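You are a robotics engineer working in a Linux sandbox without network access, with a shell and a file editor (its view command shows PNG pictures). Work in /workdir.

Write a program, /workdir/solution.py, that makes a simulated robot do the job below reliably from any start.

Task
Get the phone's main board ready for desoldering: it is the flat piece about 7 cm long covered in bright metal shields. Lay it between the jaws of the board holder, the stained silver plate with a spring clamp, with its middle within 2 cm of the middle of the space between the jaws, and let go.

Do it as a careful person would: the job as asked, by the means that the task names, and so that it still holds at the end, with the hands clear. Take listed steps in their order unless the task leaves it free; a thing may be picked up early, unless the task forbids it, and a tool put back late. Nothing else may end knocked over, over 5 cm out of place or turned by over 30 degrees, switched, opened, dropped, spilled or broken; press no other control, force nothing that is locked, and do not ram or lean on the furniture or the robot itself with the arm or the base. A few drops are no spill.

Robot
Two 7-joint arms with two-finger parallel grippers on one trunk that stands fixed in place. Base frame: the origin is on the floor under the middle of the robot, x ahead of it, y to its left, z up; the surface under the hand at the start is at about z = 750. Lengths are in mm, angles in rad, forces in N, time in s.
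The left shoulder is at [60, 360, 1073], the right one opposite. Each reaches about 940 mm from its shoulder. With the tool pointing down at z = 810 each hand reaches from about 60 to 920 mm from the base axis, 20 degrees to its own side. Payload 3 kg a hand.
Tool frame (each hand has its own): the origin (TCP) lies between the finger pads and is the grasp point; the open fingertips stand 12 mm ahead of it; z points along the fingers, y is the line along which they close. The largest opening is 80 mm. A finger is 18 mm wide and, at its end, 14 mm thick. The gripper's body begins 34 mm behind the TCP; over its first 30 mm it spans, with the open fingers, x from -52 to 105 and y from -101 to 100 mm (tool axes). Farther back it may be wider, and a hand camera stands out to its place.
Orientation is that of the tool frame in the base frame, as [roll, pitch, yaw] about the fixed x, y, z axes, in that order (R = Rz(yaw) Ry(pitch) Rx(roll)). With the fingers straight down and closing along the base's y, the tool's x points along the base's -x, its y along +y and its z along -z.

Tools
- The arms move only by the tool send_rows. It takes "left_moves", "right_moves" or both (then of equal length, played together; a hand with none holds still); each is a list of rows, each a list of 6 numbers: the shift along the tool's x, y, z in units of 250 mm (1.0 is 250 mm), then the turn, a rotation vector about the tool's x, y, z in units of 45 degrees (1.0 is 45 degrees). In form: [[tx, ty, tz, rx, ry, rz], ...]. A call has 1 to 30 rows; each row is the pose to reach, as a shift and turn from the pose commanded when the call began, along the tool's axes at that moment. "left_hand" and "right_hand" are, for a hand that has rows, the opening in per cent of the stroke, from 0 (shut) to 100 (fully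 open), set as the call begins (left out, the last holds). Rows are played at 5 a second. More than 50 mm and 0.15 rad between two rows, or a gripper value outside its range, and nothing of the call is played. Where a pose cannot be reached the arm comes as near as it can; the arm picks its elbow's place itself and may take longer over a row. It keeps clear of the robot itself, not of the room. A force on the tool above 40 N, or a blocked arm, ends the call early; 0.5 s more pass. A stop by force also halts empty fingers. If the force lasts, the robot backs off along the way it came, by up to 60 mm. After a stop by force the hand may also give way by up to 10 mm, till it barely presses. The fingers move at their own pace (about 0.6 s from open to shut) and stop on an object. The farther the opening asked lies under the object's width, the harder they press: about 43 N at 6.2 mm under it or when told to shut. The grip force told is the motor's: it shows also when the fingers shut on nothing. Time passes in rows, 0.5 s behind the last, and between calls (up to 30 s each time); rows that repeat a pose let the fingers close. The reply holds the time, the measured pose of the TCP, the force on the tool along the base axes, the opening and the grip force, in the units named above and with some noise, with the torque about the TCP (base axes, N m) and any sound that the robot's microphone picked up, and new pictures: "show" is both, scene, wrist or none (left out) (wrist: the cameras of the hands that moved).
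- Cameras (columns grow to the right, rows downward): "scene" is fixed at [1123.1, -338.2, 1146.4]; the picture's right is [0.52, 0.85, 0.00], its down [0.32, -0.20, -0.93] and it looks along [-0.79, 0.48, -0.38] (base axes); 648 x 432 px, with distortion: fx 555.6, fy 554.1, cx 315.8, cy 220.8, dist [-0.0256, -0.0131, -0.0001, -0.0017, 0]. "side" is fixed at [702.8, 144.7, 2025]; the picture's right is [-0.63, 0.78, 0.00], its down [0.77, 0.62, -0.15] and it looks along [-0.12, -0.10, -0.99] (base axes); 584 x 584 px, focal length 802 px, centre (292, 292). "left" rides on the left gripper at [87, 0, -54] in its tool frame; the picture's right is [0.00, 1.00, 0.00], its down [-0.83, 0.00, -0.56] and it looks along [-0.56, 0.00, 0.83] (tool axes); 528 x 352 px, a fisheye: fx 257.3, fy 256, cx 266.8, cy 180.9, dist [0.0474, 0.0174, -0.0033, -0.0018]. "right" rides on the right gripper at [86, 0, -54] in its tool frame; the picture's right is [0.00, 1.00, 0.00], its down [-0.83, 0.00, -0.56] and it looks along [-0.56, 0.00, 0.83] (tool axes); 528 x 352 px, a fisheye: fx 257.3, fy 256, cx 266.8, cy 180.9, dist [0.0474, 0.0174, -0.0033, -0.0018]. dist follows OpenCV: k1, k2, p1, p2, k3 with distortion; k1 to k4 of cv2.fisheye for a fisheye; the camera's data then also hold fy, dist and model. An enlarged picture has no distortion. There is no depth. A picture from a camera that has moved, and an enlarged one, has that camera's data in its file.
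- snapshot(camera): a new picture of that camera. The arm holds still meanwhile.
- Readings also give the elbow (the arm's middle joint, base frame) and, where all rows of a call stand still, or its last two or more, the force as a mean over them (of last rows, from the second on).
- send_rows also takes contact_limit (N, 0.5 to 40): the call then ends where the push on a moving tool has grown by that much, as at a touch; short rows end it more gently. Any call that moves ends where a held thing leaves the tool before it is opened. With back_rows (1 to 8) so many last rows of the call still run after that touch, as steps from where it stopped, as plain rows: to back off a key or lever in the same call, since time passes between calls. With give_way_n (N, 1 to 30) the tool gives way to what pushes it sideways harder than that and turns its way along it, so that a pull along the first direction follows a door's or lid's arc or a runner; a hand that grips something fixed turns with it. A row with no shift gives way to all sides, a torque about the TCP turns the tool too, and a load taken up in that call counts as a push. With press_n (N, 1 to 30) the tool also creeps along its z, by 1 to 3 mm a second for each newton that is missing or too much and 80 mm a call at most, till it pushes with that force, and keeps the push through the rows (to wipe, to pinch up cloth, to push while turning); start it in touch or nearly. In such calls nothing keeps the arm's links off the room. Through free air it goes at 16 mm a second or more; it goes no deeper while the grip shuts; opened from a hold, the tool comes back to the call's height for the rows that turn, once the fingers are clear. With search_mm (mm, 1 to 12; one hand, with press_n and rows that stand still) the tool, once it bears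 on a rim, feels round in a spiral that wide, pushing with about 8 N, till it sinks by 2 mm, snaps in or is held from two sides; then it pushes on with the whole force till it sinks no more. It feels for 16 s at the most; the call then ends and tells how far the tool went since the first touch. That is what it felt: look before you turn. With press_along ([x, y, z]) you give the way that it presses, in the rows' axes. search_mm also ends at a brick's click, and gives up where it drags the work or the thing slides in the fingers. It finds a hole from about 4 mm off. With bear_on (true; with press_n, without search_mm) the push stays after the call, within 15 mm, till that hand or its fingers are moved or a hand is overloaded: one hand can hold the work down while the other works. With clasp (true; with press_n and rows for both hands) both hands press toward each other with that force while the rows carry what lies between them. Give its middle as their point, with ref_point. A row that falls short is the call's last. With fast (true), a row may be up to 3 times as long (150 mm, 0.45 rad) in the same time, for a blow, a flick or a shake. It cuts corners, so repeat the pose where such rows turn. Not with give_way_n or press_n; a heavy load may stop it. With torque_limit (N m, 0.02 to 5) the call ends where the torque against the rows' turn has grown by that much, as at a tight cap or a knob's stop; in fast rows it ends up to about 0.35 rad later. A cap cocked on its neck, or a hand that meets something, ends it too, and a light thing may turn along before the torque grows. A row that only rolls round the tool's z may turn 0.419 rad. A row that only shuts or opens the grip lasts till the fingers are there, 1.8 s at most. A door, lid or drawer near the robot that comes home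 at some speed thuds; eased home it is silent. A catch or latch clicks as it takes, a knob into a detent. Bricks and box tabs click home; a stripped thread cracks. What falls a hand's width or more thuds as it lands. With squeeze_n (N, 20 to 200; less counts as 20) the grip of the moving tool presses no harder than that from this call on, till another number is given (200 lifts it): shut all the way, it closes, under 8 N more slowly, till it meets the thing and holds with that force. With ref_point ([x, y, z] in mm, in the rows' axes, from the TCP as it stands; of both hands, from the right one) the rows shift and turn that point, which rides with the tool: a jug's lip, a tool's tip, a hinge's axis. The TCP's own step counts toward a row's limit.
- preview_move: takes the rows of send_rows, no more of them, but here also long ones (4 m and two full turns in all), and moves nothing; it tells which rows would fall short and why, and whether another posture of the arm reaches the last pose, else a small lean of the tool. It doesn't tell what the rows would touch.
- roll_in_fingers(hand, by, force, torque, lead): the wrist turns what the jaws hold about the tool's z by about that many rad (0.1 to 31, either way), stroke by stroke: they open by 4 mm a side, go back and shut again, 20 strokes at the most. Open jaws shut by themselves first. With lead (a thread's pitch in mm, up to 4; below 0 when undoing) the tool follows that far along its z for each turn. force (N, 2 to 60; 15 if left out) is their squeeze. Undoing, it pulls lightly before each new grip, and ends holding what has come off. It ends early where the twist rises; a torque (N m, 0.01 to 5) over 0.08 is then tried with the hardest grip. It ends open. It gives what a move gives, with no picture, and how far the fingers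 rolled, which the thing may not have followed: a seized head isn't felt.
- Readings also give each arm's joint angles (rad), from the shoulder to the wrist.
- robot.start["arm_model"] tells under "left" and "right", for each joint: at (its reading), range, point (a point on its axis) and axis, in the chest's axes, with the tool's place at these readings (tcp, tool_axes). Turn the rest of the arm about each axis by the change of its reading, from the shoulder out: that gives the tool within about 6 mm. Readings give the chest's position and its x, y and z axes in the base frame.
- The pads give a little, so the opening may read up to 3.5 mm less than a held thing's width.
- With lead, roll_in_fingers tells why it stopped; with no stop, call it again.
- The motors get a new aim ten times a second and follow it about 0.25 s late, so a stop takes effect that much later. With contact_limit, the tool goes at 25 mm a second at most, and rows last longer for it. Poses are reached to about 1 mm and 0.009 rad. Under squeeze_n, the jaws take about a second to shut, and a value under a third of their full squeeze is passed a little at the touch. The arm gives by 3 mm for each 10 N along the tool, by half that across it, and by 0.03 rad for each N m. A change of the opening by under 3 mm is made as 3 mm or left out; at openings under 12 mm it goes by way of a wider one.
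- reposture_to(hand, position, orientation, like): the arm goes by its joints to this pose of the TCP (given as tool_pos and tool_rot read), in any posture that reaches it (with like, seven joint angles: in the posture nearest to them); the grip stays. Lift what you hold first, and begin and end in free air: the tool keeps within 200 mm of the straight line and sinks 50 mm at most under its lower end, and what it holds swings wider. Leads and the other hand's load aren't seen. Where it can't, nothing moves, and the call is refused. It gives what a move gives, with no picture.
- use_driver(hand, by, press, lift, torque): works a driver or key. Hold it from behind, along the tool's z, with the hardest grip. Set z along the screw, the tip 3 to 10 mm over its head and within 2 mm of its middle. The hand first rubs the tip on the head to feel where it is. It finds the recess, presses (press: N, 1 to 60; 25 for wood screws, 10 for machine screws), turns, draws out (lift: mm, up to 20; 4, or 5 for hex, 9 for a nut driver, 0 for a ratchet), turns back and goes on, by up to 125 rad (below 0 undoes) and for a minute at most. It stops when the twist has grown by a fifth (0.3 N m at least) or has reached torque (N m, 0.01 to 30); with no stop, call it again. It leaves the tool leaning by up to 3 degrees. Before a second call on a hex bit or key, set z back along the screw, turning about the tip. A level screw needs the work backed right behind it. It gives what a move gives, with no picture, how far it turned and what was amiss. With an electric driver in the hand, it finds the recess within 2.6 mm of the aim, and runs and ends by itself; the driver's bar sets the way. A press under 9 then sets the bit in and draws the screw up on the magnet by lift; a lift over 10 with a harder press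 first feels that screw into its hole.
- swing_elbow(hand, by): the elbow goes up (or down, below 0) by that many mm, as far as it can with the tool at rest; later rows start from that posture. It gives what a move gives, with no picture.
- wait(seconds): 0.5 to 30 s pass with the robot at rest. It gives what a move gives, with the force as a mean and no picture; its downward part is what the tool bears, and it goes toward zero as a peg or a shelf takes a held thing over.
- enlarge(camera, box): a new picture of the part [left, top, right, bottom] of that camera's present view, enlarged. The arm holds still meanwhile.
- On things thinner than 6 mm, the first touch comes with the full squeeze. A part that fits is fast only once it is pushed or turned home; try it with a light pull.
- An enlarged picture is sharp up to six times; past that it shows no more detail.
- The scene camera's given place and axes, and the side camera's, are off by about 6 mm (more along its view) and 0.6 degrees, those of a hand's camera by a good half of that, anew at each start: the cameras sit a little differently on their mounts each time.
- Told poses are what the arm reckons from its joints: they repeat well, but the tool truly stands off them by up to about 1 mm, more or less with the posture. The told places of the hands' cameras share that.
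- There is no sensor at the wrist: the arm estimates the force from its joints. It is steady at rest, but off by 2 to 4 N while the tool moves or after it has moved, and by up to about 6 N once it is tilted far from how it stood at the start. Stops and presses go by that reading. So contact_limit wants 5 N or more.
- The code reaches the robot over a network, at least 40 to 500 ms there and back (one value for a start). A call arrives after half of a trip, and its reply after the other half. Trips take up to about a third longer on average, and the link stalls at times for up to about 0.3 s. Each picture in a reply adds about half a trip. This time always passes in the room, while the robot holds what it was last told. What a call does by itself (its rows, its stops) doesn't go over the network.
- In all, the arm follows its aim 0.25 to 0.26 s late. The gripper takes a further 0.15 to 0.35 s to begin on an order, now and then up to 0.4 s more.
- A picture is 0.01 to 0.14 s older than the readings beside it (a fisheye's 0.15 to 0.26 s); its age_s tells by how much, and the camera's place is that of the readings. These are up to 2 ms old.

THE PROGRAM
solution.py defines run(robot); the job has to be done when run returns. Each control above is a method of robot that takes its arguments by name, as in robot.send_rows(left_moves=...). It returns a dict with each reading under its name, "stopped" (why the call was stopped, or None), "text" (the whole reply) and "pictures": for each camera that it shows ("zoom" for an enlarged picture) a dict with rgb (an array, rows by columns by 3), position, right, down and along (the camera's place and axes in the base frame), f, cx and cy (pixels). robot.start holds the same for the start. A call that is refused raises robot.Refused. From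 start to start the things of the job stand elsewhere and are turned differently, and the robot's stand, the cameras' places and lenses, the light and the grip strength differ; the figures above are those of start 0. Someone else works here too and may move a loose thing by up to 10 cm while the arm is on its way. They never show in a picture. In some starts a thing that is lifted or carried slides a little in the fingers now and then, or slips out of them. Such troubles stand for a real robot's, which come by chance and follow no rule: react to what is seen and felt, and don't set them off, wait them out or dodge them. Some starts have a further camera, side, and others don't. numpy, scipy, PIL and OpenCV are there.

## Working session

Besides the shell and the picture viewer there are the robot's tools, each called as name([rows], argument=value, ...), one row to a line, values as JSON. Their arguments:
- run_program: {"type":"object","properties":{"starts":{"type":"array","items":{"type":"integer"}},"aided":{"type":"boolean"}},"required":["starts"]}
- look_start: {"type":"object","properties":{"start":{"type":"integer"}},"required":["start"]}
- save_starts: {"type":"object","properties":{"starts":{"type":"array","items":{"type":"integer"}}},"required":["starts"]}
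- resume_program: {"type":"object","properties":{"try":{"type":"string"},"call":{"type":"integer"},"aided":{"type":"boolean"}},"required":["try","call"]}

Start 0 reads:
time: 0.0
left_tool_pos: [515.6, 216.3, 1014.4]
left_tool_rot: [3.141, 0.0, 3.141]
left_wrist_force: [0.0, 0.0, 0.0]
left_moment: [0.0, 0.0, 0.0]
left_grip_width: 80.0
left_grasp_force: 0.0
left_joint angles: [0.213, -0.138, 0.093, 2.384, 0.016, 0.894, 0.293]
left_elbow: [96.1, 344.8, 1397.1]
right_tool_pos: [547.9, -175.1, 979.3]
right_tool_rot: [-3.141, 0.0, -3.142]
right_wrist_force: [0.0, 0.0, 0.0]
right_moment: [0.0, 0.0, 0.0]
right_grip_width: 80.0
right_grasp_force: 0.0
right_joint angles: [0.276, 0.04, 0.086, 2.272, -0.005, 0.829, 0.367]
right_elbow: [149.2, -326.9, 1384.8]
chest position: [-0.1, -0.1, 1073.0]
chest axes: [[1.0, -0.0002, 0.0], [0.0002, 1.0, 0.0], [0.0, 0.0, 1.0]]
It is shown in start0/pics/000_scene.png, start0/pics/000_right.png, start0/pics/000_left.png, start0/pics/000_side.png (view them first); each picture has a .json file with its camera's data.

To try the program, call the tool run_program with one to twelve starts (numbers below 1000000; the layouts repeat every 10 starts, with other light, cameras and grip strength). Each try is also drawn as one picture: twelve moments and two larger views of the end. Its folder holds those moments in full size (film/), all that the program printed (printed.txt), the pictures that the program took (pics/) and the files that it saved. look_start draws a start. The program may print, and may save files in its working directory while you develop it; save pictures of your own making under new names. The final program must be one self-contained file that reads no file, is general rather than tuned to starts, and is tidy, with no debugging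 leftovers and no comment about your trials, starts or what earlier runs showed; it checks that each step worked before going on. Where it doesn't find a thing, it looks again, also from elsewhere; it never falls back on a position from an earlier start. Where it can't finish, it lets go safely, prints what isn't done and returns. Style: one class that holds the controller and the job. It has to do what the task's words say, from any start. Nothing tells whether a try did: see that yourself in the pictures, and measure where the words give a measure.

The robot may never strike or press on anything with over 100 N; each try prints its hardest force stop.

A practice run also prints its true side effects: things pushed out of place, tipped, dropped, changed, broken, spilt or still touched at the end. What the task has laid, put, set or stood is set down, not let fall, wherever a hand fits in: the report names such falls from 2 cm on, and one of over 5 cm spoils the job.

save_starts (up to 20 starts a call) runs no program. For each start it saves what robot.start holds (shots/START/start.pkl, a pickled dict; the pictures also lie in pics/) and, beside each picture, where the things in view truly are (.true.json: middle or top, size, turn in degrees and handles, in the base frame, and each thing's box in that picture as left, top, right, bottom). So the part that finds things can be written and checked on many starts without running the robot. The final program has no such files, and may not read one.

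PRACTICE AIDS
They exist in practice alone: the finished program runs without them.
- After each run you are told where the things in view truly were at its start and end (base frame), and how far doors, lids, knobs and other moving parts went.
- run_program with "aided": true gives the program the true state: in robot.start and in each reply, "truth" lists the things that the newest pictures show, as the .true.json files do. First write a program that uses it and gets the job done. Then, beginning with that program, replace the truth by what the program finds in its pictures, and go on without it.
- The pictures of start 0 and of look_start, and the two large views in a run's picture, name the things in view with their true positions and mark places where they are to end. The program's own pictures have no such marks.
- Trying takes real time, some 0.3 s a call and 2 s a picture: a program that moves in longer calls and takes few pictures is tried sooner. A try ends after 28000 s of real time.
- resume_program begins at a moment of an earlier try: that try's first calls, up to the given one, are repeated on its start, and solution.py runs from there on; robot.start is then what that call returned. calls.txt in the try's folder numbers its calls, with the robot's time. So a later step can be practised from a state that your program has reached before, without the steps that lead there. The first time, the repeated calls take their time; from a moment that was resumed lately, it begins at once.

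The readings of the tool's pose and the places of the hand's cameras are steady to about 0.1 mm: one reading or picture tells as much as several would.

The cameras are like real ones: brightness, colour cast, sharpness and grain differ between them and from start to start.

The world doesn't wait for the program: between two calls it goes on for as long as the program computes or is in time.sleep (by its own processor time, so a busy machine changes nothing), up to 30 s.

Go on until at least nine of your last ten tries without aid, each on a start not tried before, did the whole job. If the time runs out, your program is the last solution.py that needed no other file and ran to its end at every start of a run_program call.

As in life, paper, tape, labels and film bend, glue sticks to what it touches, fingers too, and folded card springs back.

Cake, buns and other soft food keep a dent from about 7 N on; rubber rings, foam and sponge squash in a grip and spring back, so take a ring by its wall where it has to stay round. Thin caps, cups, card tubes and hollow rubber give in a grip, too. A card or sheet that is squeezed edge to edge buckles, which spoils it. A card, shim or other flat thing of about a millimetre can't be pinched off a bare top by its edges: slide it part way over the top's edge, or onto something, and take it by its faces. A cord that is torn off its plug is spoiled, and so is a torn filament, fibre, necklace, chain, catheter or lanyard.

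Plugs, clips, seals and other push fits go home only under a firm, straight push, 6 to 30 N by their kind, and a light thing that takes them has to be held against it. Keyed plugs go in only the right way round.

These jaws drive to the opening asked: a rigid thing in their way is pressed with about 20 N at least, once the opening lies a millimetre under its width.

```bash
cd /workdir; ls -laR . | head -60; cat start0/pics/*.json; nproc; free -g; python -V; pip list 2>/dev/null
```

```text
.:
total 16
drwxr-xr-x  4 agent agent 4096 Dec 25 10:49 .
drwxr-xr-x 22 root  root  4096 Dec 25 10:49 ..
drwxr-xr-x  2 agent agent 4096 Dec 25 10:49 pics
drwxr-xr-x  3 agent agent 4096 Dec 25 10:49 start0

./pics:
total 8
drwxr-xr-x 2 agent agent 4096 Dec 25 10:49 .
drwxr-xr-x 4 agent agent 4096 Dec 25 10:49 ..

./start0:
total 12
drwxr-xr-x 3 agent agent 4096 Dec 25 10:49 .
drwxr-xr-x 4 agent agent 4096 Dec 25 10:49 ..
drwxr-xr-x 2 agent agent 4096 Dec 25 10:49 pics

./start0/pics:
total 1544
drwxr-xr-x 2 agent agent   4096 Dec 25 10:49 .
drwxr-xr-x 3 agent agent   4096 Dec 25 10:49 ..
-rw-r--r-- 1 agent agent    270 Jan  1  1970 000_left.json
-rw-r--r-- 1 agent agent 327277 Jan  1  1970 000_left.png
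-rw-r--r-- 1 agent agent    273 Jan  1  1970 000_right.json
-rw-r--r-- 1 agent agent 298039 Jan  1  1970 000_right.png
-rw-r--r-- 1 agent agent    277 Jan  1  1970 000_scene.json
-rw-r--r-- 1 agent agent 402348 Jan  1  1970 000_scene.png
-rw-r--r-- 1 agent agent    194 Jan  1  1970 000_side.json
-rw-r--r-- 1 agent agent 522941 Jan  1  1970 000_side.png
{"position": [428.5, 216.3, 1067.4], "right": [0.001, 1.0, -0.0005], "down": [0.8259, -0.0005, 0.5639], "along": [0.5639, -0.001, -0.8259], "f": 257.3, "cx": 266.8, "cy": 180.9, "fy": 256.0, "dist": [0.0474, 0.0174, -0.0033, -0.0018], "model": "fisheye", "age_s": 0.236}{"position": [462.4, -175.2, 1032.6], "right": [0.0011, 1.0, -0.0011], "down": [0.8262, -0.0004, 0.5633], "along": [0.5633, -0.0015, -0.8262], "f": 257.3, "cx": 266.8, "cy": 180.9, "fy": 256.0, "dist": [0.0474, 0.0174, -0.0033, -0.0018], "model": "fisheye", "age_s": 0.184}{"position": [1123.1, -338.2, 1146.4], "right": [0.5215, 0.8532, 0.0], "down": [0.324, -0.1981, -0.9251], "along": [-0.7893, 0.4825, -0.3798], "f": 555.6, "cx": 315.8, "cy": 220.8, "fy": 554.1, "dist": [-0.0256, -0.0131, -0.0001, -0.0017, 0], "model": "radial", "age_s": 0.085}{"position": [702.8, 144.7, 2025.0], "right": [-0.6307, 0.776, 0.0], "down": [0.7667, 0.6231, -0.1545], "along": [-0.1199, -0.0974, -0.988], "f": 802.3, "cx": 292.0, "cy": 292.0, "age_s": 0.053}2
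               total        used        free      shared  buff/cache   available
Mem:               3           0           3           0           0           3
Swap:              0           0           0
Python 3.13.15
```

View /workdir/start0/pics/000_scene.png

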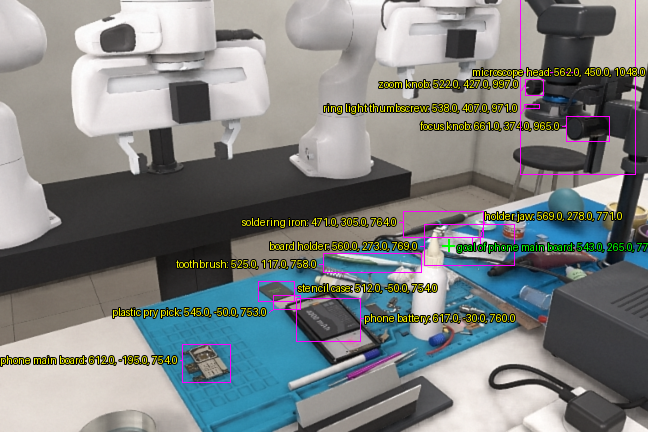

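View /workdir/start0/pics/000_right.png

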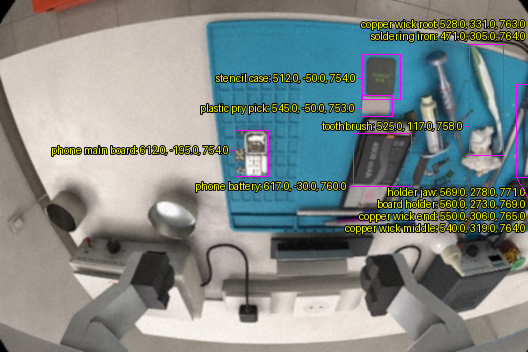

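View /workdir/start0/pics/000_left.png

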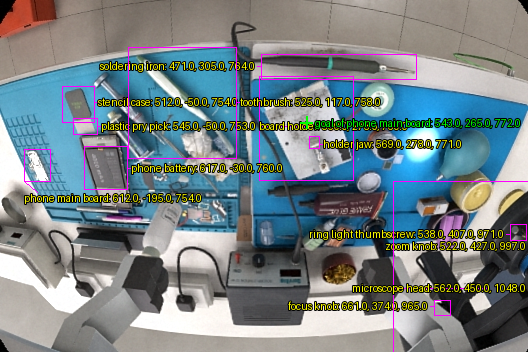

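View /workdir/start0/pics/000_side.png

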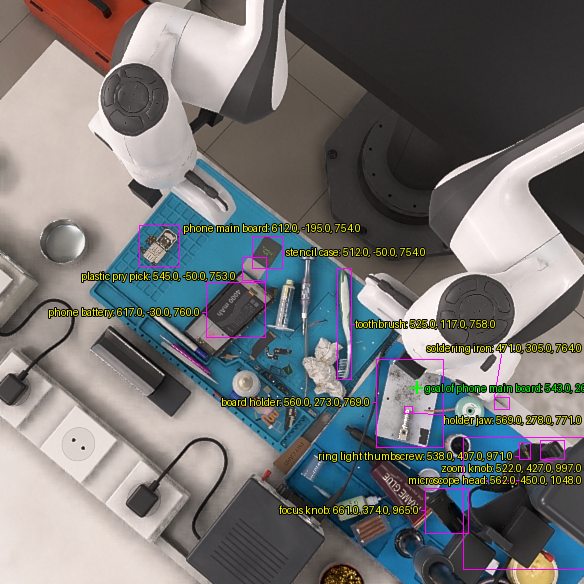

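save_starts(starts=[0,1,2,3,4,5,6,7,8,9,10,11,12,13,14,15,16,17,18,19])

```text
shots/0: start.pkl, pics/000_scene.true.json, pics/000_right.true.json, pics/000_left.true.json, pics/000_side.true.json
shots/1: start.pkl, pics/000_scene.true.json, pics/000_right.true.json, pics/000_left.true.json, pics/000_side.true.json
shots/2: start.pkl, pics/000_scene.true.json, pics/000_right.true.json, pics/000_left.true.json, pics/000_side.true.json
shots/3: start.pkl, pics/000_scene.true.json, pics/000_right.true.json, pics/000_left.true.json, pics/000_side.true.json
shots/4: start.pkl, pics/000_scene.true.json, pics/000_right.true.json, pics/000_left.true.json, pics/000_side.true.json
shots/5: start.pkl, pics/000_scene.true.json, pics/000_right.true.json, pics/000_left.true.json, pics/000_side.true.json
shots/6: start.pkl, pics/000_scene.true.json, pics/000_right.true.json, pics/000_left.true.json, pics/000_side.true.json
shots/7: start.pkl, pics/000_scene.true.json, pics/000_right.true.json, pics/000_left.true.json, pics/000_side.true.json
shots/8: start.pkl, pics/000_scene.true.json, pics/000_right.true.json, pics/000_left.true.json, pics/000_side.true.json
shots/9: start.pkl, pics/000_scene.true.json, pics/000_right.true.json, pics/000_left.true.json, pics/000_side.true.json
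shots/10: start.pkl, pics/000_scene.true.json, pics/000_right.true.json, pics/000_left.true.json, pics/000_side.true.json
shots/11: start.pkl, pics/000_scene.true.json, pics/000_right.true.json, pics/000_left.true.json, pics/000_side.true.json
shots/12: start.pkl, pics/000_scene.true.json, pics/000_right.true.json, pics/000_left.true.json, pics/000_side.true.json
shots/13: start.pkl, pics/000_scene.true.json, pics/000_right.true.json, pics/000_left.true.json, pics/000_side.true.json
shots/14: start.pkl, pics/000_scene.true.json, pics/000_right.true.json, pics/000_left.true.json, pics/000_side.true.json
shots/15: start.pkl, pics/000_scene.true.json, pics/000_right.true.json, pics/000_left.true.json, pics/000_side.true.json
shots/16: start.pkl, pics/000_scene.true.json, pics/000_right.true.json, pics/000_left.true.json, pics/000_side.true.json
shots/17: start.pkl, pics/000_scene.true.json, pics/000_right.true.json, pics/000_left.true.json, pics/000_side.true.json
shots/18: start.pkl, pics/000_scene.true.json, pics/000_right.true.json, pics/000_left.true.json, pics/000_side.true.json
shots/19: start.pkl, pics/000_scene.true.json, pics/000_right.true.json, pics/000_left.true.json, pics/000_side.true.json
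```

```bash
cd /workdir; python -c "
import json,glob,pickle
for i in range(20):
    T={}
    for f in glob.glob(f'shots/{i}/pics/*.true.json'):
        d=json.load(open(f))
        if i==0: print(type(d), d.keys() if isinstance(d,dict) else '')
        for t in (d if isinstance(d,list) else d['things']):
            T[t['name']]=t
    s=pickle.load(open(f'shots/{i}/start.pkl','rb'))
    print(i,s['left_tool_pos'],s['right_tool_pos'], s['pictures']['scene']['position'])
    for n in T:
        if 'board' in n or 'jaw' in n or 'microscope' in n: print('   ',{k:v for k,v in T[n].items() if k!='box'})
"
```

```text
<class 'dict'> dict_keys(['time_s', 'things'])
<class 'dict'> dict_keys(['time_s', 'things'])
<class 'dict'> dict_keys(['time_s', 'things'])
<class 'dict'> dict_keys(['time_s', 'things'])
0 [515.6, 216.3, 1014.4] [547.9, -175.1, 979.3] [1123.1 -338.2 1146.4]
    {'name': 'phone main board', 'centre': [612.0, -195.0, 754.0], 'size': [40.0, 62.0, 3.0], 'yaw': -90.0, 'tilt': 0, 'foot_top_z': [753.0, 756.0]}
    {'name': 'holder jaws', 'top': [543.0, 265.0, 772.0], 'size': [32.0, 62.0], 'yaw': -64.0}
    {'name': 'microscope head', 'centre': [562.0, 450.0, 1048.0], 'moves': 'slides', 'axis': [0.0, 0.0, 1.0], 'now': -0.0, 'shut_open': [-20.0, 20.0]}
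    {'name': 'holder jaw', 'centre': [569.0, 278.0, 771.0], 'handles': [[570.0, 278.0, 778.0]], 'moves': 'slides', 'axis': [0.9, 0.43, 0.0], 'now': -3.0, 'shut_open': [-3.0, 8.0]}
    {'name': 'board holder', 'centre': [560.0, 273.0, 769.0], 'size': [85.0, 122.0, 18.0], 'yaw': -64.0, 'tilt': 0, 'foot_top_z': [760.0, 778.0]}
1 [604.6, 205.4, 1026.6] [475.8, -215.8, 975.3] [ 379.6  716.6 1069.1]
    {'name': 'phone main board', 'centre': [588.0, -278.0, 754.0], 'size': [40.0, 62.0, 3.0], 'yaw': -90.0, 'tilt': 0, 'foot_top_z': [753.0, 756.0]}
    {'name': 'holder jaws', 'top': [543.0, 165.0, 772.0], 'size': [32.0, 62.0], 'yaw': -64.0}
    {'name': 'microscope head', 'centre': [562.0, 350.0, 1048.0], 'moves': 'slides', 'axis': [0.0, 0.0, 1.0], 'now': -0.0, 'shut_open': [-20.0, 20.0]}
    {'name': 'holder jaw', 'centre': [569.0, 178.0, 771.0], 'handles': [[570.0, 178.0, 778.0]], 'moves': 'slides', 'axis': [0.9, 0.43, 0.0], 'now': -3.0, 'shut_open': [-3.0, 8.0]}
2 [497.2, 240.4, 958.3] [494.3, -183.7, 971.2] [ 952.1 -569.5 1042.1]
    {'name': 'phone main board', 'centre': [607.0, -195.0, 754.0], 'size': [40.0, 62.0, 3.0], 'yaw': -90.0, 'tilt': 0, 'foot_top_z': [753.0, 756.0]}
    {'name': 'holder jaws', 'top': [543.0, 265.0, 772.0], 'size': [32.0, 62.0], 'yaw': -64.0}
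    {'name': 'holder jaw', 'centre': [569.0, 278.0, 771.0], 'handles': [[570.0, 278.0, 778.0]], 'moves': 'slides', 'axis': [0.9, 0.43, 0.0], 'now': -3.0, 'shut_open': [-3.0, 8.0]}
    {'name': 'board holder', 'centre': [560.0, 273.0, 769.0], 'size': [85.0, 122.0, 18.0], 'yaw': -64.0, 'tilt': 0, 'foot_top_z': [760.0, 778.0]}
    {'name': 'microscope head', 'centre': [562.0, 450.0, 1048.0], 'moves': 'slides', 'axis': [0.0, 0.0, 1.0], 'now': -0.0, 'shut_open': [-20.0, 20.0]}
3 [579.3, 205.4, 1025.0] [585.9, -294.6, 1022.1] [  90.2 -685.5 1035.1]
    {'name': 'phone main board', 'centre': [584.0, -218.0, 754.0], 'size': [40.0, 62.0, 3.0], 'yaw': -90.0, 'tilt': 0, 'foot_top_z': [753.0, 756.0]}
    {'name': 'holder jaws', 'top': [543.0, 215.0, 772.0], 'size': [32.0, 62.0], 'yaw': -64.0}
    {'name': 'microscope head', 'centre': [562.0, 400.0, 1048.0], 'moves': 'slides', 'axis': [0.0, 0.0, 1.0], 'now': -0.0, 'shut_open': [-20.0, 20.0]}
    {'name': 'holder jaw', 'centre': [569.0, 228.0, 771.0], 'handles': [[570.0, 228.0, 778.0]], 'moves': 'slides', 'axis': [0.9, 0.43, 0.0], 'now': -3.0, 'shut_open': [-3.0, 8.0]}
    {'name': 'board holder', 'centre': [560.0, 223.0, 769.0], 'size': [85.0, 122.0, 18.0], 'yaw': -64.0, 'tilt': 0, 'foot_top_z': [760.0, 778.0]}
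4 [669.8, 194.7, 954.4] [482.8, -236.0, 984.3] [ 240.  -711.2 1162.8]
    {'name': 'phone main board', 'centre': [581.0, -258.0, 754.0], 'size': [40.0, 62.0, 3.0], 'yaw': -90.0, 'tilt': 0, 'foot_top_z': [753.0, 756.0]}
    {'name': 'holder jaws', 'top': [543.0, 215.0, 772.0], 'size': [32.0, 62.0], 'yaw': -64.0}
    {'name': 'holder jaw', 'centre': [569.0, 228.0, 771.0], 'handles': [[570.0, 228.0, 778.0]], 'moves': 'slides', 'axis': [0.9, 0.43, 0.0], 'now': -3.0, 'shut_open': [-3.0, 8.0]}
5 [440.4, 204.7, 968.7] [491.6, -193.3, 979.6] [1346.7 -638.3 1092.1]
    {'name': 'phone main board', 'centre': [543.0, -255.0, 754.0], 'size': [40.0, 62.0, 3.0], 'yaw': -90.0, 'tilt': 0, 'foot_top_z': [753.0, 756.0]}
    {'name': 'holder jaws', 'top': [493.0, 215.0, 772.0], 'size': [32.0, 62.0], 'yaw': -64.0}
    {'name': 'holder jaw', 'centre': [519.0, 228.0, 771.0], 'handles': [[520.0, 228.0, 778.0]], 'moves': 'slides', 'axis': [0.9, 0.43, 0.0], 'now': -3.0, 'shut_open': [-3.0, 8.0]}
    {'name': 'board holder', 'centre': [510.0, 223.0, 769.0], 'size': [85.0, 122.0, 18.0], 'yaw': -64.0, 'tilt': 0, 'foot_top_z': [760.0, 778.0]}
    {'name': 'microscope head', 'centre': [512.0, 400.0, 1048.0], 'moves': 'slides', 'axis': [0.0, 0.0, 1.0], 'now': -0.0, 'shut_open': [-20.0, 20.0]}
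6 [454.8, 168.8, 970.1] [610.0, -300.2, 1045.8] [ 271.6 -772.3 1107.2]
    {'name': 'phone main board', 'centre': [609.0, -259.0, 754.0], 'size': [40.0, 62.0, 3.0], 'yaw': -90.0, 'tilt': 0, 'foot_top_z': [753.0, 756.0]}
    {'name': 'holder jaws', 'top': [543.0, 165.0, 772.0], 'size': [32.0, 62.0], 'yaw': -64.0}
    {'name': 'microscope head', 'centre': [562.0, 350.0, 1048.0], 'moves': 'slides', 'axis': [0.0, 0.0, 1.0], 'now': -0.0, 'shut_open': [-20.0, 20.0]}
    {'name': 'board holder', 'centre': [560.0, 173.0, 769.0], 'size': [85.0, 122.0, 18.0], 'yaw': -64.0, 'tilt': 0, 'foot_top_z': [760.0, 778.0]}
    {'name': 'holder jaw', 'centre': [569.0, 178.0, 771.0], 'handles': [[570.0, 178.0, 778.0]], 'moves': 'slides', 'axis': [0.9, 0.43, 0.0], 'now': -3.0, 'shut_open': [-3.0, 8.0]}
7 [497.6, 136.0, 1029.7] [600.1, -328.7, 1055.0] [1022.2 -534.5 1189.3]
    {'name': 'phone main board', 'centre': [617.0, -266.0, 754.0], 'size': [40.0, 62.0, 3.0], 'yaw': -90.0, 'tilt': 0, 'foot_top_z': [753.0, 756.0]}
    {'name': 'holder jaws', 'top': [543.0, 215.0, 772.0], 'size': [32.0, 62.0], 'yaw': -64.0}
    {'name': 'microscope head', 'centre': [562.0, 400.0, 1048.0], 'moves': 'slides', 'axis': [0.0, 0.0, 1.0], 'now': -0.0, 'shut_open': [-20.0, 20.0]}
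    {'name': 'holder jaw', 'centre': [569.0, 228.0, 771.0], 'handles': [[570.0, 228.0, 778.0]], 'moves': 'slides', 'axis': [0.9, 0.43, 0.0], 'now': -3.0, 'shut_open': [-3.0, 8.0]}
    {'name': 'board holder', 'centre': [560.0, 223.0, 769.0], 'size': [85.0, 122.0, 18.0], 'yaw': -64.0, 'tilt': 0, 'foot_top_z': [760.0, 778.0]}
8 [616.7, 225.9, 1056.6] [486.5, -181.6, 995.1] [1124.8 -386.3 1153.4]
    {'name': 'phone main board', 'centre': [616.0, -245.0, 754.0], 'size': [40.0, 62.0, 3.0], 'yaw': -90.0, 'tilt': 0, 'foot_top_z': [753.0, 756.0]}
    {'name': 'holder jaws', 'top': [543.0, 215.0, 772.0], 'size': [32.0, 62.0], 'yaw': -64.0}
    {'name': 'microscope head', 'centre': [562.0, 400.0, 1048.0], 'moves': 'slides', 'axis': [0.0, 0.0, 1.0], 'now': -0.0, 'shut_open': [-20.0, 20.0]}
    {'name': 'holder jaw', 'centre': [569.0, 228.0, 771.0], 'handles': [[570.0, 228.0, 778.0]], 'moves': 'slides', 'axis': [0.9, 0.43, 0.0], 'now': -3.0, 'shut_open': [-3.0, 8.0]}
9 [477.3, 318.2, 959.3] [571.2, -165.4, 1047.7] [1199.7  -60.7 1126.7]
    {'name': 'phone main board', 'centre': [587.0, -168.0, 754.0], 'size': [40.0, 62.0, 3.0], 'yaw': -90.0, 'tilt': 0, 'foot_top_z': [753.0, 756.0]}
    {'name': 'holder jaws', 'top': [543.0, 265.0, 772.0], 'size': [32.0, 62.0], 'yaw': -64.0}
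    {'name': 'microscope head', 'centre': [562.0, 450.0, 1048.0], 'moves': 'slides', 'axis': [0.0, 0.0, 1.0], 'now': -0.0, 'shut_open': [-20.0, 20.0]}
    {'name': 'holder jaw', 'centre': [569.0, 278.0, 771.0], 'handles': [[570.0, 278.0, 778.0]], 'moves': 'slides', 'axis': [0.9, 0.43, 0.0], 'now': -3.0, 'shut_open': [-3.0, 8.0]}
    {'name': 'board holder', 'centre': [560.0, 273.0, 769.0], 'size': [85.0, 122.0, 18.0], 'yaw': -64.0, 'tilt': 0, 'foot_top_z': [760.0, 778.0]}
10 [644.7, 249.5, 1023.3] [605.3, -199.2, 994.3] [ 131.2  741.5 1042.9]
    {'name': 'phone main board', 'centre': [612.0, -195.0, 754.0], 'size': [40.0, 62.0, 3.0], 'yaw': -90.0, 'tilt': 0, 'foot_top_z': [753.0, 756.0]}
    {'name': 'holder jaws', 'top': [543.0, 265.0, 772.0], 'size': [32.0, 62.0], 'yaw': -64.0}
    {'name': 'microscope head', 'centre': [562.0, 450.0, 1048.0], 'moves': 'slides', 'axis': [0.0, 0.0, 1.0], 'now': -0.0, 'shut_open': [-20.0, 20.0]}
    {'name': 'holder jaw', 'centre': [569.0, 278.0, 771.0], 'handles': [[570.0, 278.0, 778.0]], 'moves': 'slides', 'axis': [0.9, 0.43, 0.0], 'now': -3.0, 'shut_open': [-3.0, 8.0]}
    {'name': 'board holder', 'centre': [560.0, 273.0, 769.0], 'size': [85.0, 122.0, 18.0], 'yaw': -64.0, 'tilt': 0, 'foot_top_z': [760.0, 778.0]}
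11 [497.5, 144.4, 984.4] [574.0, -280.6, 1057.7] [ 750.  -728.5 1164.4]
    {'name': 'phone main board', 'centre': [588.0, -278.0, 754.0], 'size': [40.0, 62.0, 3.0], 'yaw': -90.0, 'tilt': 0, 'foot_top_z': [753.0, 756.0]}
    {'name': 'holder jaws', 'top': [543.0, 165.0, 772.0], 'size': [32.0, 62.0], 'yaw': -64.0}
    {'name': 'microscope head', 'centre': [562.0, 350.0, 1048.0], 'moves': 'slides', 'axis': [0.0, 0.0, 1.0], 'now': -0.0, 'shut_open': [-20.0, 20.0]}
    {'name': 'holder jaw', 'centre': [569.0, 178.0, 771.0], 'handles': [[570.0, 178.0, 778.0]], 'moves': 'slides', 'axis': [0.9, 0.43, 0.0], 'now': -3.0, 'shut_open': [-3.0, 8.0]}
    {'name': 'board holder', 'centre': [560.0, 173.0, 769.0], 'size': [85.0, 122.0, 18.0], 'yaw': -64.0, 'tilt': 0, 'foot_top_z': [760.0, 778.0]}
12 [569.5, 231.0, 1022.1] [493.5, -150.1, 953.0] [ 163.8 -660.2 1121. ]
    {'name': 'phone main board', 'centre': [607.0, -195.0, 754.0], 'size': [40.0, 62.0, 3.0], 'yaw': -90.0, 'tilt': 0, 'foot_top_z': [753.0, 756.0]}
    {'name': 'holder jaws', 'top': [543.0, 265.0, 772.0], 'size': [32.0, 62.0], 'yaw': -64.0}
    {'name': 'microscope head', 'centre': [562.0, 450.0, 1048.0], 'moves': 'slides', 'axis': [0.0, 0.0, 1.0], 'now': -0.0, 'shut_open': [-20.0, 20.0]}
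    {'name': 'holder jaw', 'centre': [569.0, 278.0, 771.0], 'handles': [[570.0, 278.0, 778.0]], 'moves': 'slides', 'axis': [0.9, 0.43, 0.0], 'now': -3.0, 'shut_open': [-3.0, 8.0]}
    {'name': 'board holder', 'centre': [560.0, 273.0, 769.0], 'size': [85.0, 122.0, 18.0], 'yaw': -64.0, 'tilt': 0, 'foot_top_z': [760.0, 778.0]}
13 [621.6, 241.8, 1056.3] [489.5, -187.4, 998.8] [1141.7 -316.  1077.1]
    {'name': 'phone main board', 'centre': [584.0, -218.0, 754.0], 'size': [40.0, 62.0, 3.0], 'yaw': -90.0, 'tilt': 0, 'foot_top_z': [753.0, 756.0]}
    {'name': 'holder jaws', 'top': [543.0, 215.0, 772.0], 'size': [32.0, 62.0], 'yaw': -64.0}
    {'name': 'microscope head', 'centre': [562.0, 400.0, 1048.0], 'moves': 'slides', 'axis': [0.0, 0.0, 1.0], 'now': -0.0, 'shut_open': [-20.0, 20.0]}
    {'name': 'holder jaw', 'centre': [569.0, 228.0, 771.0], 'handles': [[570.0, 228.0, 778.0]], 'moves': 'slides', 'axis': [0.9, 0.43, 0.0], 'now': -3.0, 'shut_open': [-3.0, 8.0]}
14 [597.4, 204.1, 961.2] [531.4, -252.3, 980.5] [ 314.8  714.6 1170.7]
    {'name': 'phone main board', 'centre': [581.0, -258.0, 754.0], 'size': [40.0, 62.0, 3.0], 'yaw': -90.0, 'tilt': 0, 'foot_top_z': [753.0, 756.0]}
    {'name': 'holder jaws', 'top': [543.0, 215.0, 772.0], 'size': [32.0, 62.0], 'yaw': -64.0}
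    {'name': 'holder jaw', 'centre': [569.0, 228.0, 771.0], 'handles': [[570.0, 228.0, 778.0]], 'moves': 'slides', 'axis': [0.9, 0.43, 0.0], 'now': -3.0, 'shut_open': [-3.0, 8.0]}
    {'name': 'board holder', 'centre': [560.0, 223.0, 769.0], 'size': [85.0, 122.0, 18.0], 'yaw': -64.0, 'tilt': 0, 'foot_top_z': [760.0, 778.0]}
    {'name': 'microscope head', 'centre': [562.0, 400.0, 1048.0], 'moves': 'slides', 'axis': [0.0, 0.0, 1.0], 'now': -0.0, 'shut_open': [-20.0, 20.0]}
15 [513.3, 142.6, 1009.0] [544.8, -301.9, 1047.4] [ 267.2 -768.7 1117.4]
    {'name': 'phone main board', 'centre': [543.0, -255.0, 754.0], 'size': [40.0, 62.0, 3.0], 'yaw': -90.0, 'tilt': 0, 'foot_top_z': [753.0, 756.0]}
    {'name': 'holder jaws', 'top': [493.0, 215.0, 772.0], 'size': [32.0, 62.0], 'yaw': -64.0}
    {'name': 'holder jaw', 'centre': [519.0, 228.0, 771.0], 'handles': [[520.0, 228.0, 778.0]], 'moves': 'slides', 'axis': [0.9, 0.43, 0.0], 'now': -3.0, 'shut_open': [-3.0, 8.0]}
    {'name': 'board holder', 'centre': [510.0, 223.0, 769.0], 'size': [85.0, 122.0, 18.0], 'yaw': -64.0, 'tilt': 0, 'foot_top_z': [760.0, 778.0]}
    {'name': 'microscope head', 'centre': [512.0, 400.0, 1048.0], 'moves': 'slides', 'axis': [0.0, 0.0, 1.0], 'now': -0.0, 'shut_open': [-20.0, 20.0]}
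16 [458.7, 158.5, 1001.2] [453.9, -259.3, 1050.0] [ 788.4 -706.4 1158.9]
    {'name': 'phone main board', 'centre': [609.0, -259.0, 754.0], 'size': [40.0, 62.0, 3.0], 'yaw': -90.0, 'tilt': 0, 'foot_top_z': [753.0, 756.0]}
    {'name': 'holder jaws', 'top': [543.0, 165.0, 772.0], 'size': [32.0, 62.0], 'yaw': -64.0}
    {'name': 'microscope head', 'centre': [562.0, 350.0, 1048.0], 'moves': 'slides', 'axis': [0.0, 0.0, 1.0], 'now': -0.0, 'shut_open': [-20.0, 20.0]}
    {'name': 'board holder', 'centre': [560.0, 173.0, 769.0], 'size': [85.0, 122.0, 18.0], 'yaw': -64.0, 'tilt': 0, 'foot_top_z': [760.0, 778.0]}
    {'name': 'holder jaw', 'centre': [569.0, 178.0, 771.0], 'handles': [[570.0, 178.0, 778.0]], 'moves': 'slides', 'axis': [0.9, 0.43, 0.0], 'now': -3.0, 'shut_open': [-3.0, 8.0]}
17 [592.9, 176.6, 977.5] [534.2, -269.2, 980.8] [ 338.1  734.2 1138.9]
    {'name': 'phone main board', 'centre': [617.0, -266.0, 754.0], 'size': [40.0, 62.0, 3.0], 'yaw': -90.0, 'tilt': 0, 'foot_top_z': [753.0, 756.0]}
    {'name': 'holder jaws', 'top': [543.0, 215.0, 772.0], 'size': [32.0, 62.0], 'yaw': -64.0}
    {'name': 'holder jaw', 'centre': [569.0, 228.0, 771.0], 'handles': [[570.0, 228.0, 778.0]], 'moves': 'slides', 'axis': [0.9, 0.43, 0.0], 'now': -3.0, 'shut_open': [-3.0, 8.0]}
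    {'name': 'board holder', 'centre': [560.0, 223.0, 769.0], 'size': [85.0, 122.0, 18.0], 'yaw': -64.0, 'tilt': 0, 'foot_top_z': [760.0, 778.0]}
    {'name': 'microscope head', 'centre': [562.0, 400.0, 1048.0], 'moves': 'slides', 'axis': [0.0, 0.0, 1.0], 'now': -0.0, 'shut_open': [-20.0, 20.0]}
18 [432.7, 219.5, 977.5] [511.5, -237.5, 976.1] [ 259.3 -721.3 1192.7]
    {'name': 'phone main board', 'centre': [616.0, -245.0, 754.0], 'size': [40.0, 62.0, 3.0], 'yaw': -90.0, 'tilt': 0, 'foot_top_z': [753.0, 756.0]}
    {'name': 'holder jaws', 'top': [543.0, 215.0, 772.0], 'size': [32.0, 62.0], 'yaw': -64.0}
    {'name': 'microscope head', 'centre': [562.0, 400.0, 1048.0], 'moves': 'slides', 'axis': [0.0, 0.0, 1.0], 'now': -0.0, 'shut_open': [-20.0, 20.0]}
    {'name': 'board holder', 'centre': [560.0, 223.0, 769.0], 'size': [85.0, 122.0, 18.0], 'yaw': -64.0, 'tilt': 0, 'foot_top_z': [760.0, 778.0]}
    {'name': 'holder jaw', 'centre': [569.0, 228.0, 771.0], 'handles': [[570.0, 228.0, 778.0]], 'moves': 'slides', 'axis': [0.9, 0.43, 0.0], 'now': -3.0, 'shut_open': [-3.0, 8.0]}
19 [502.3, 250.4, 1055.9] [528.6, -217.3, 1022.2] [1123.7  345.9 1120.9]
    {'name': 'phone main board', 'centre': [587.0, -168.0, 754.0], 'size': [40.0, 62.0, 3.0], 'yaw': -90.0, 'tilt': 0, 'foot_top_z': [753.0, 756.0]}
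    {'name': 'holder jaws', 'top': [543.0, 265.0, 772.0], 'size': [32.0, 62.0], 'yaw': -64.0}
    {'name': 'microscope head', 'centre': [562.0, 450.0, 1048.0], 'moves': 'slides', 'axis': [0.0, 0.0, 1.0], 'now': -0.0, 'shut_open': [-20.0, 20.0]}
    {'name': 'holder jaw', 'centre': [569.0, 278.0, 771.0], 'handles': [[570.0, 278.0, 778.0]], 'moves': 'slides', 'axis': [0.9, 0.43, 0.0], 'now': -3.0, 'shut_open': [-3.0, 8.0]}
    {'name': 'board holder', 'centre': [560.0, 273.0, 769.0], 'size': [85.0, 122.0, 18.0], 'yaw': -64.0, 'tilt': 0, 'foot_top_z': [760.0, 778.0]}
```

```bash
cd /workdir; mkdir -p view; python -c "
from PIL import Image
for cam,n,sc in (('side',3,1),('scene',3,1),('left',3,1),('right',3,1)):
    ims=[Image.open(f'shots/{i}/pics/000_{cam}.png') for i in range(9)]
    w,h=ims[0].size
    M=Image.new('RGB',(w*3,h*3))
    for i,im in enumerate(ims): M.paste(im,((i%3)*w,(i//3)*h))
    M.save(f'view/m_{cam}.png')
"
```

```text
(no output)
```

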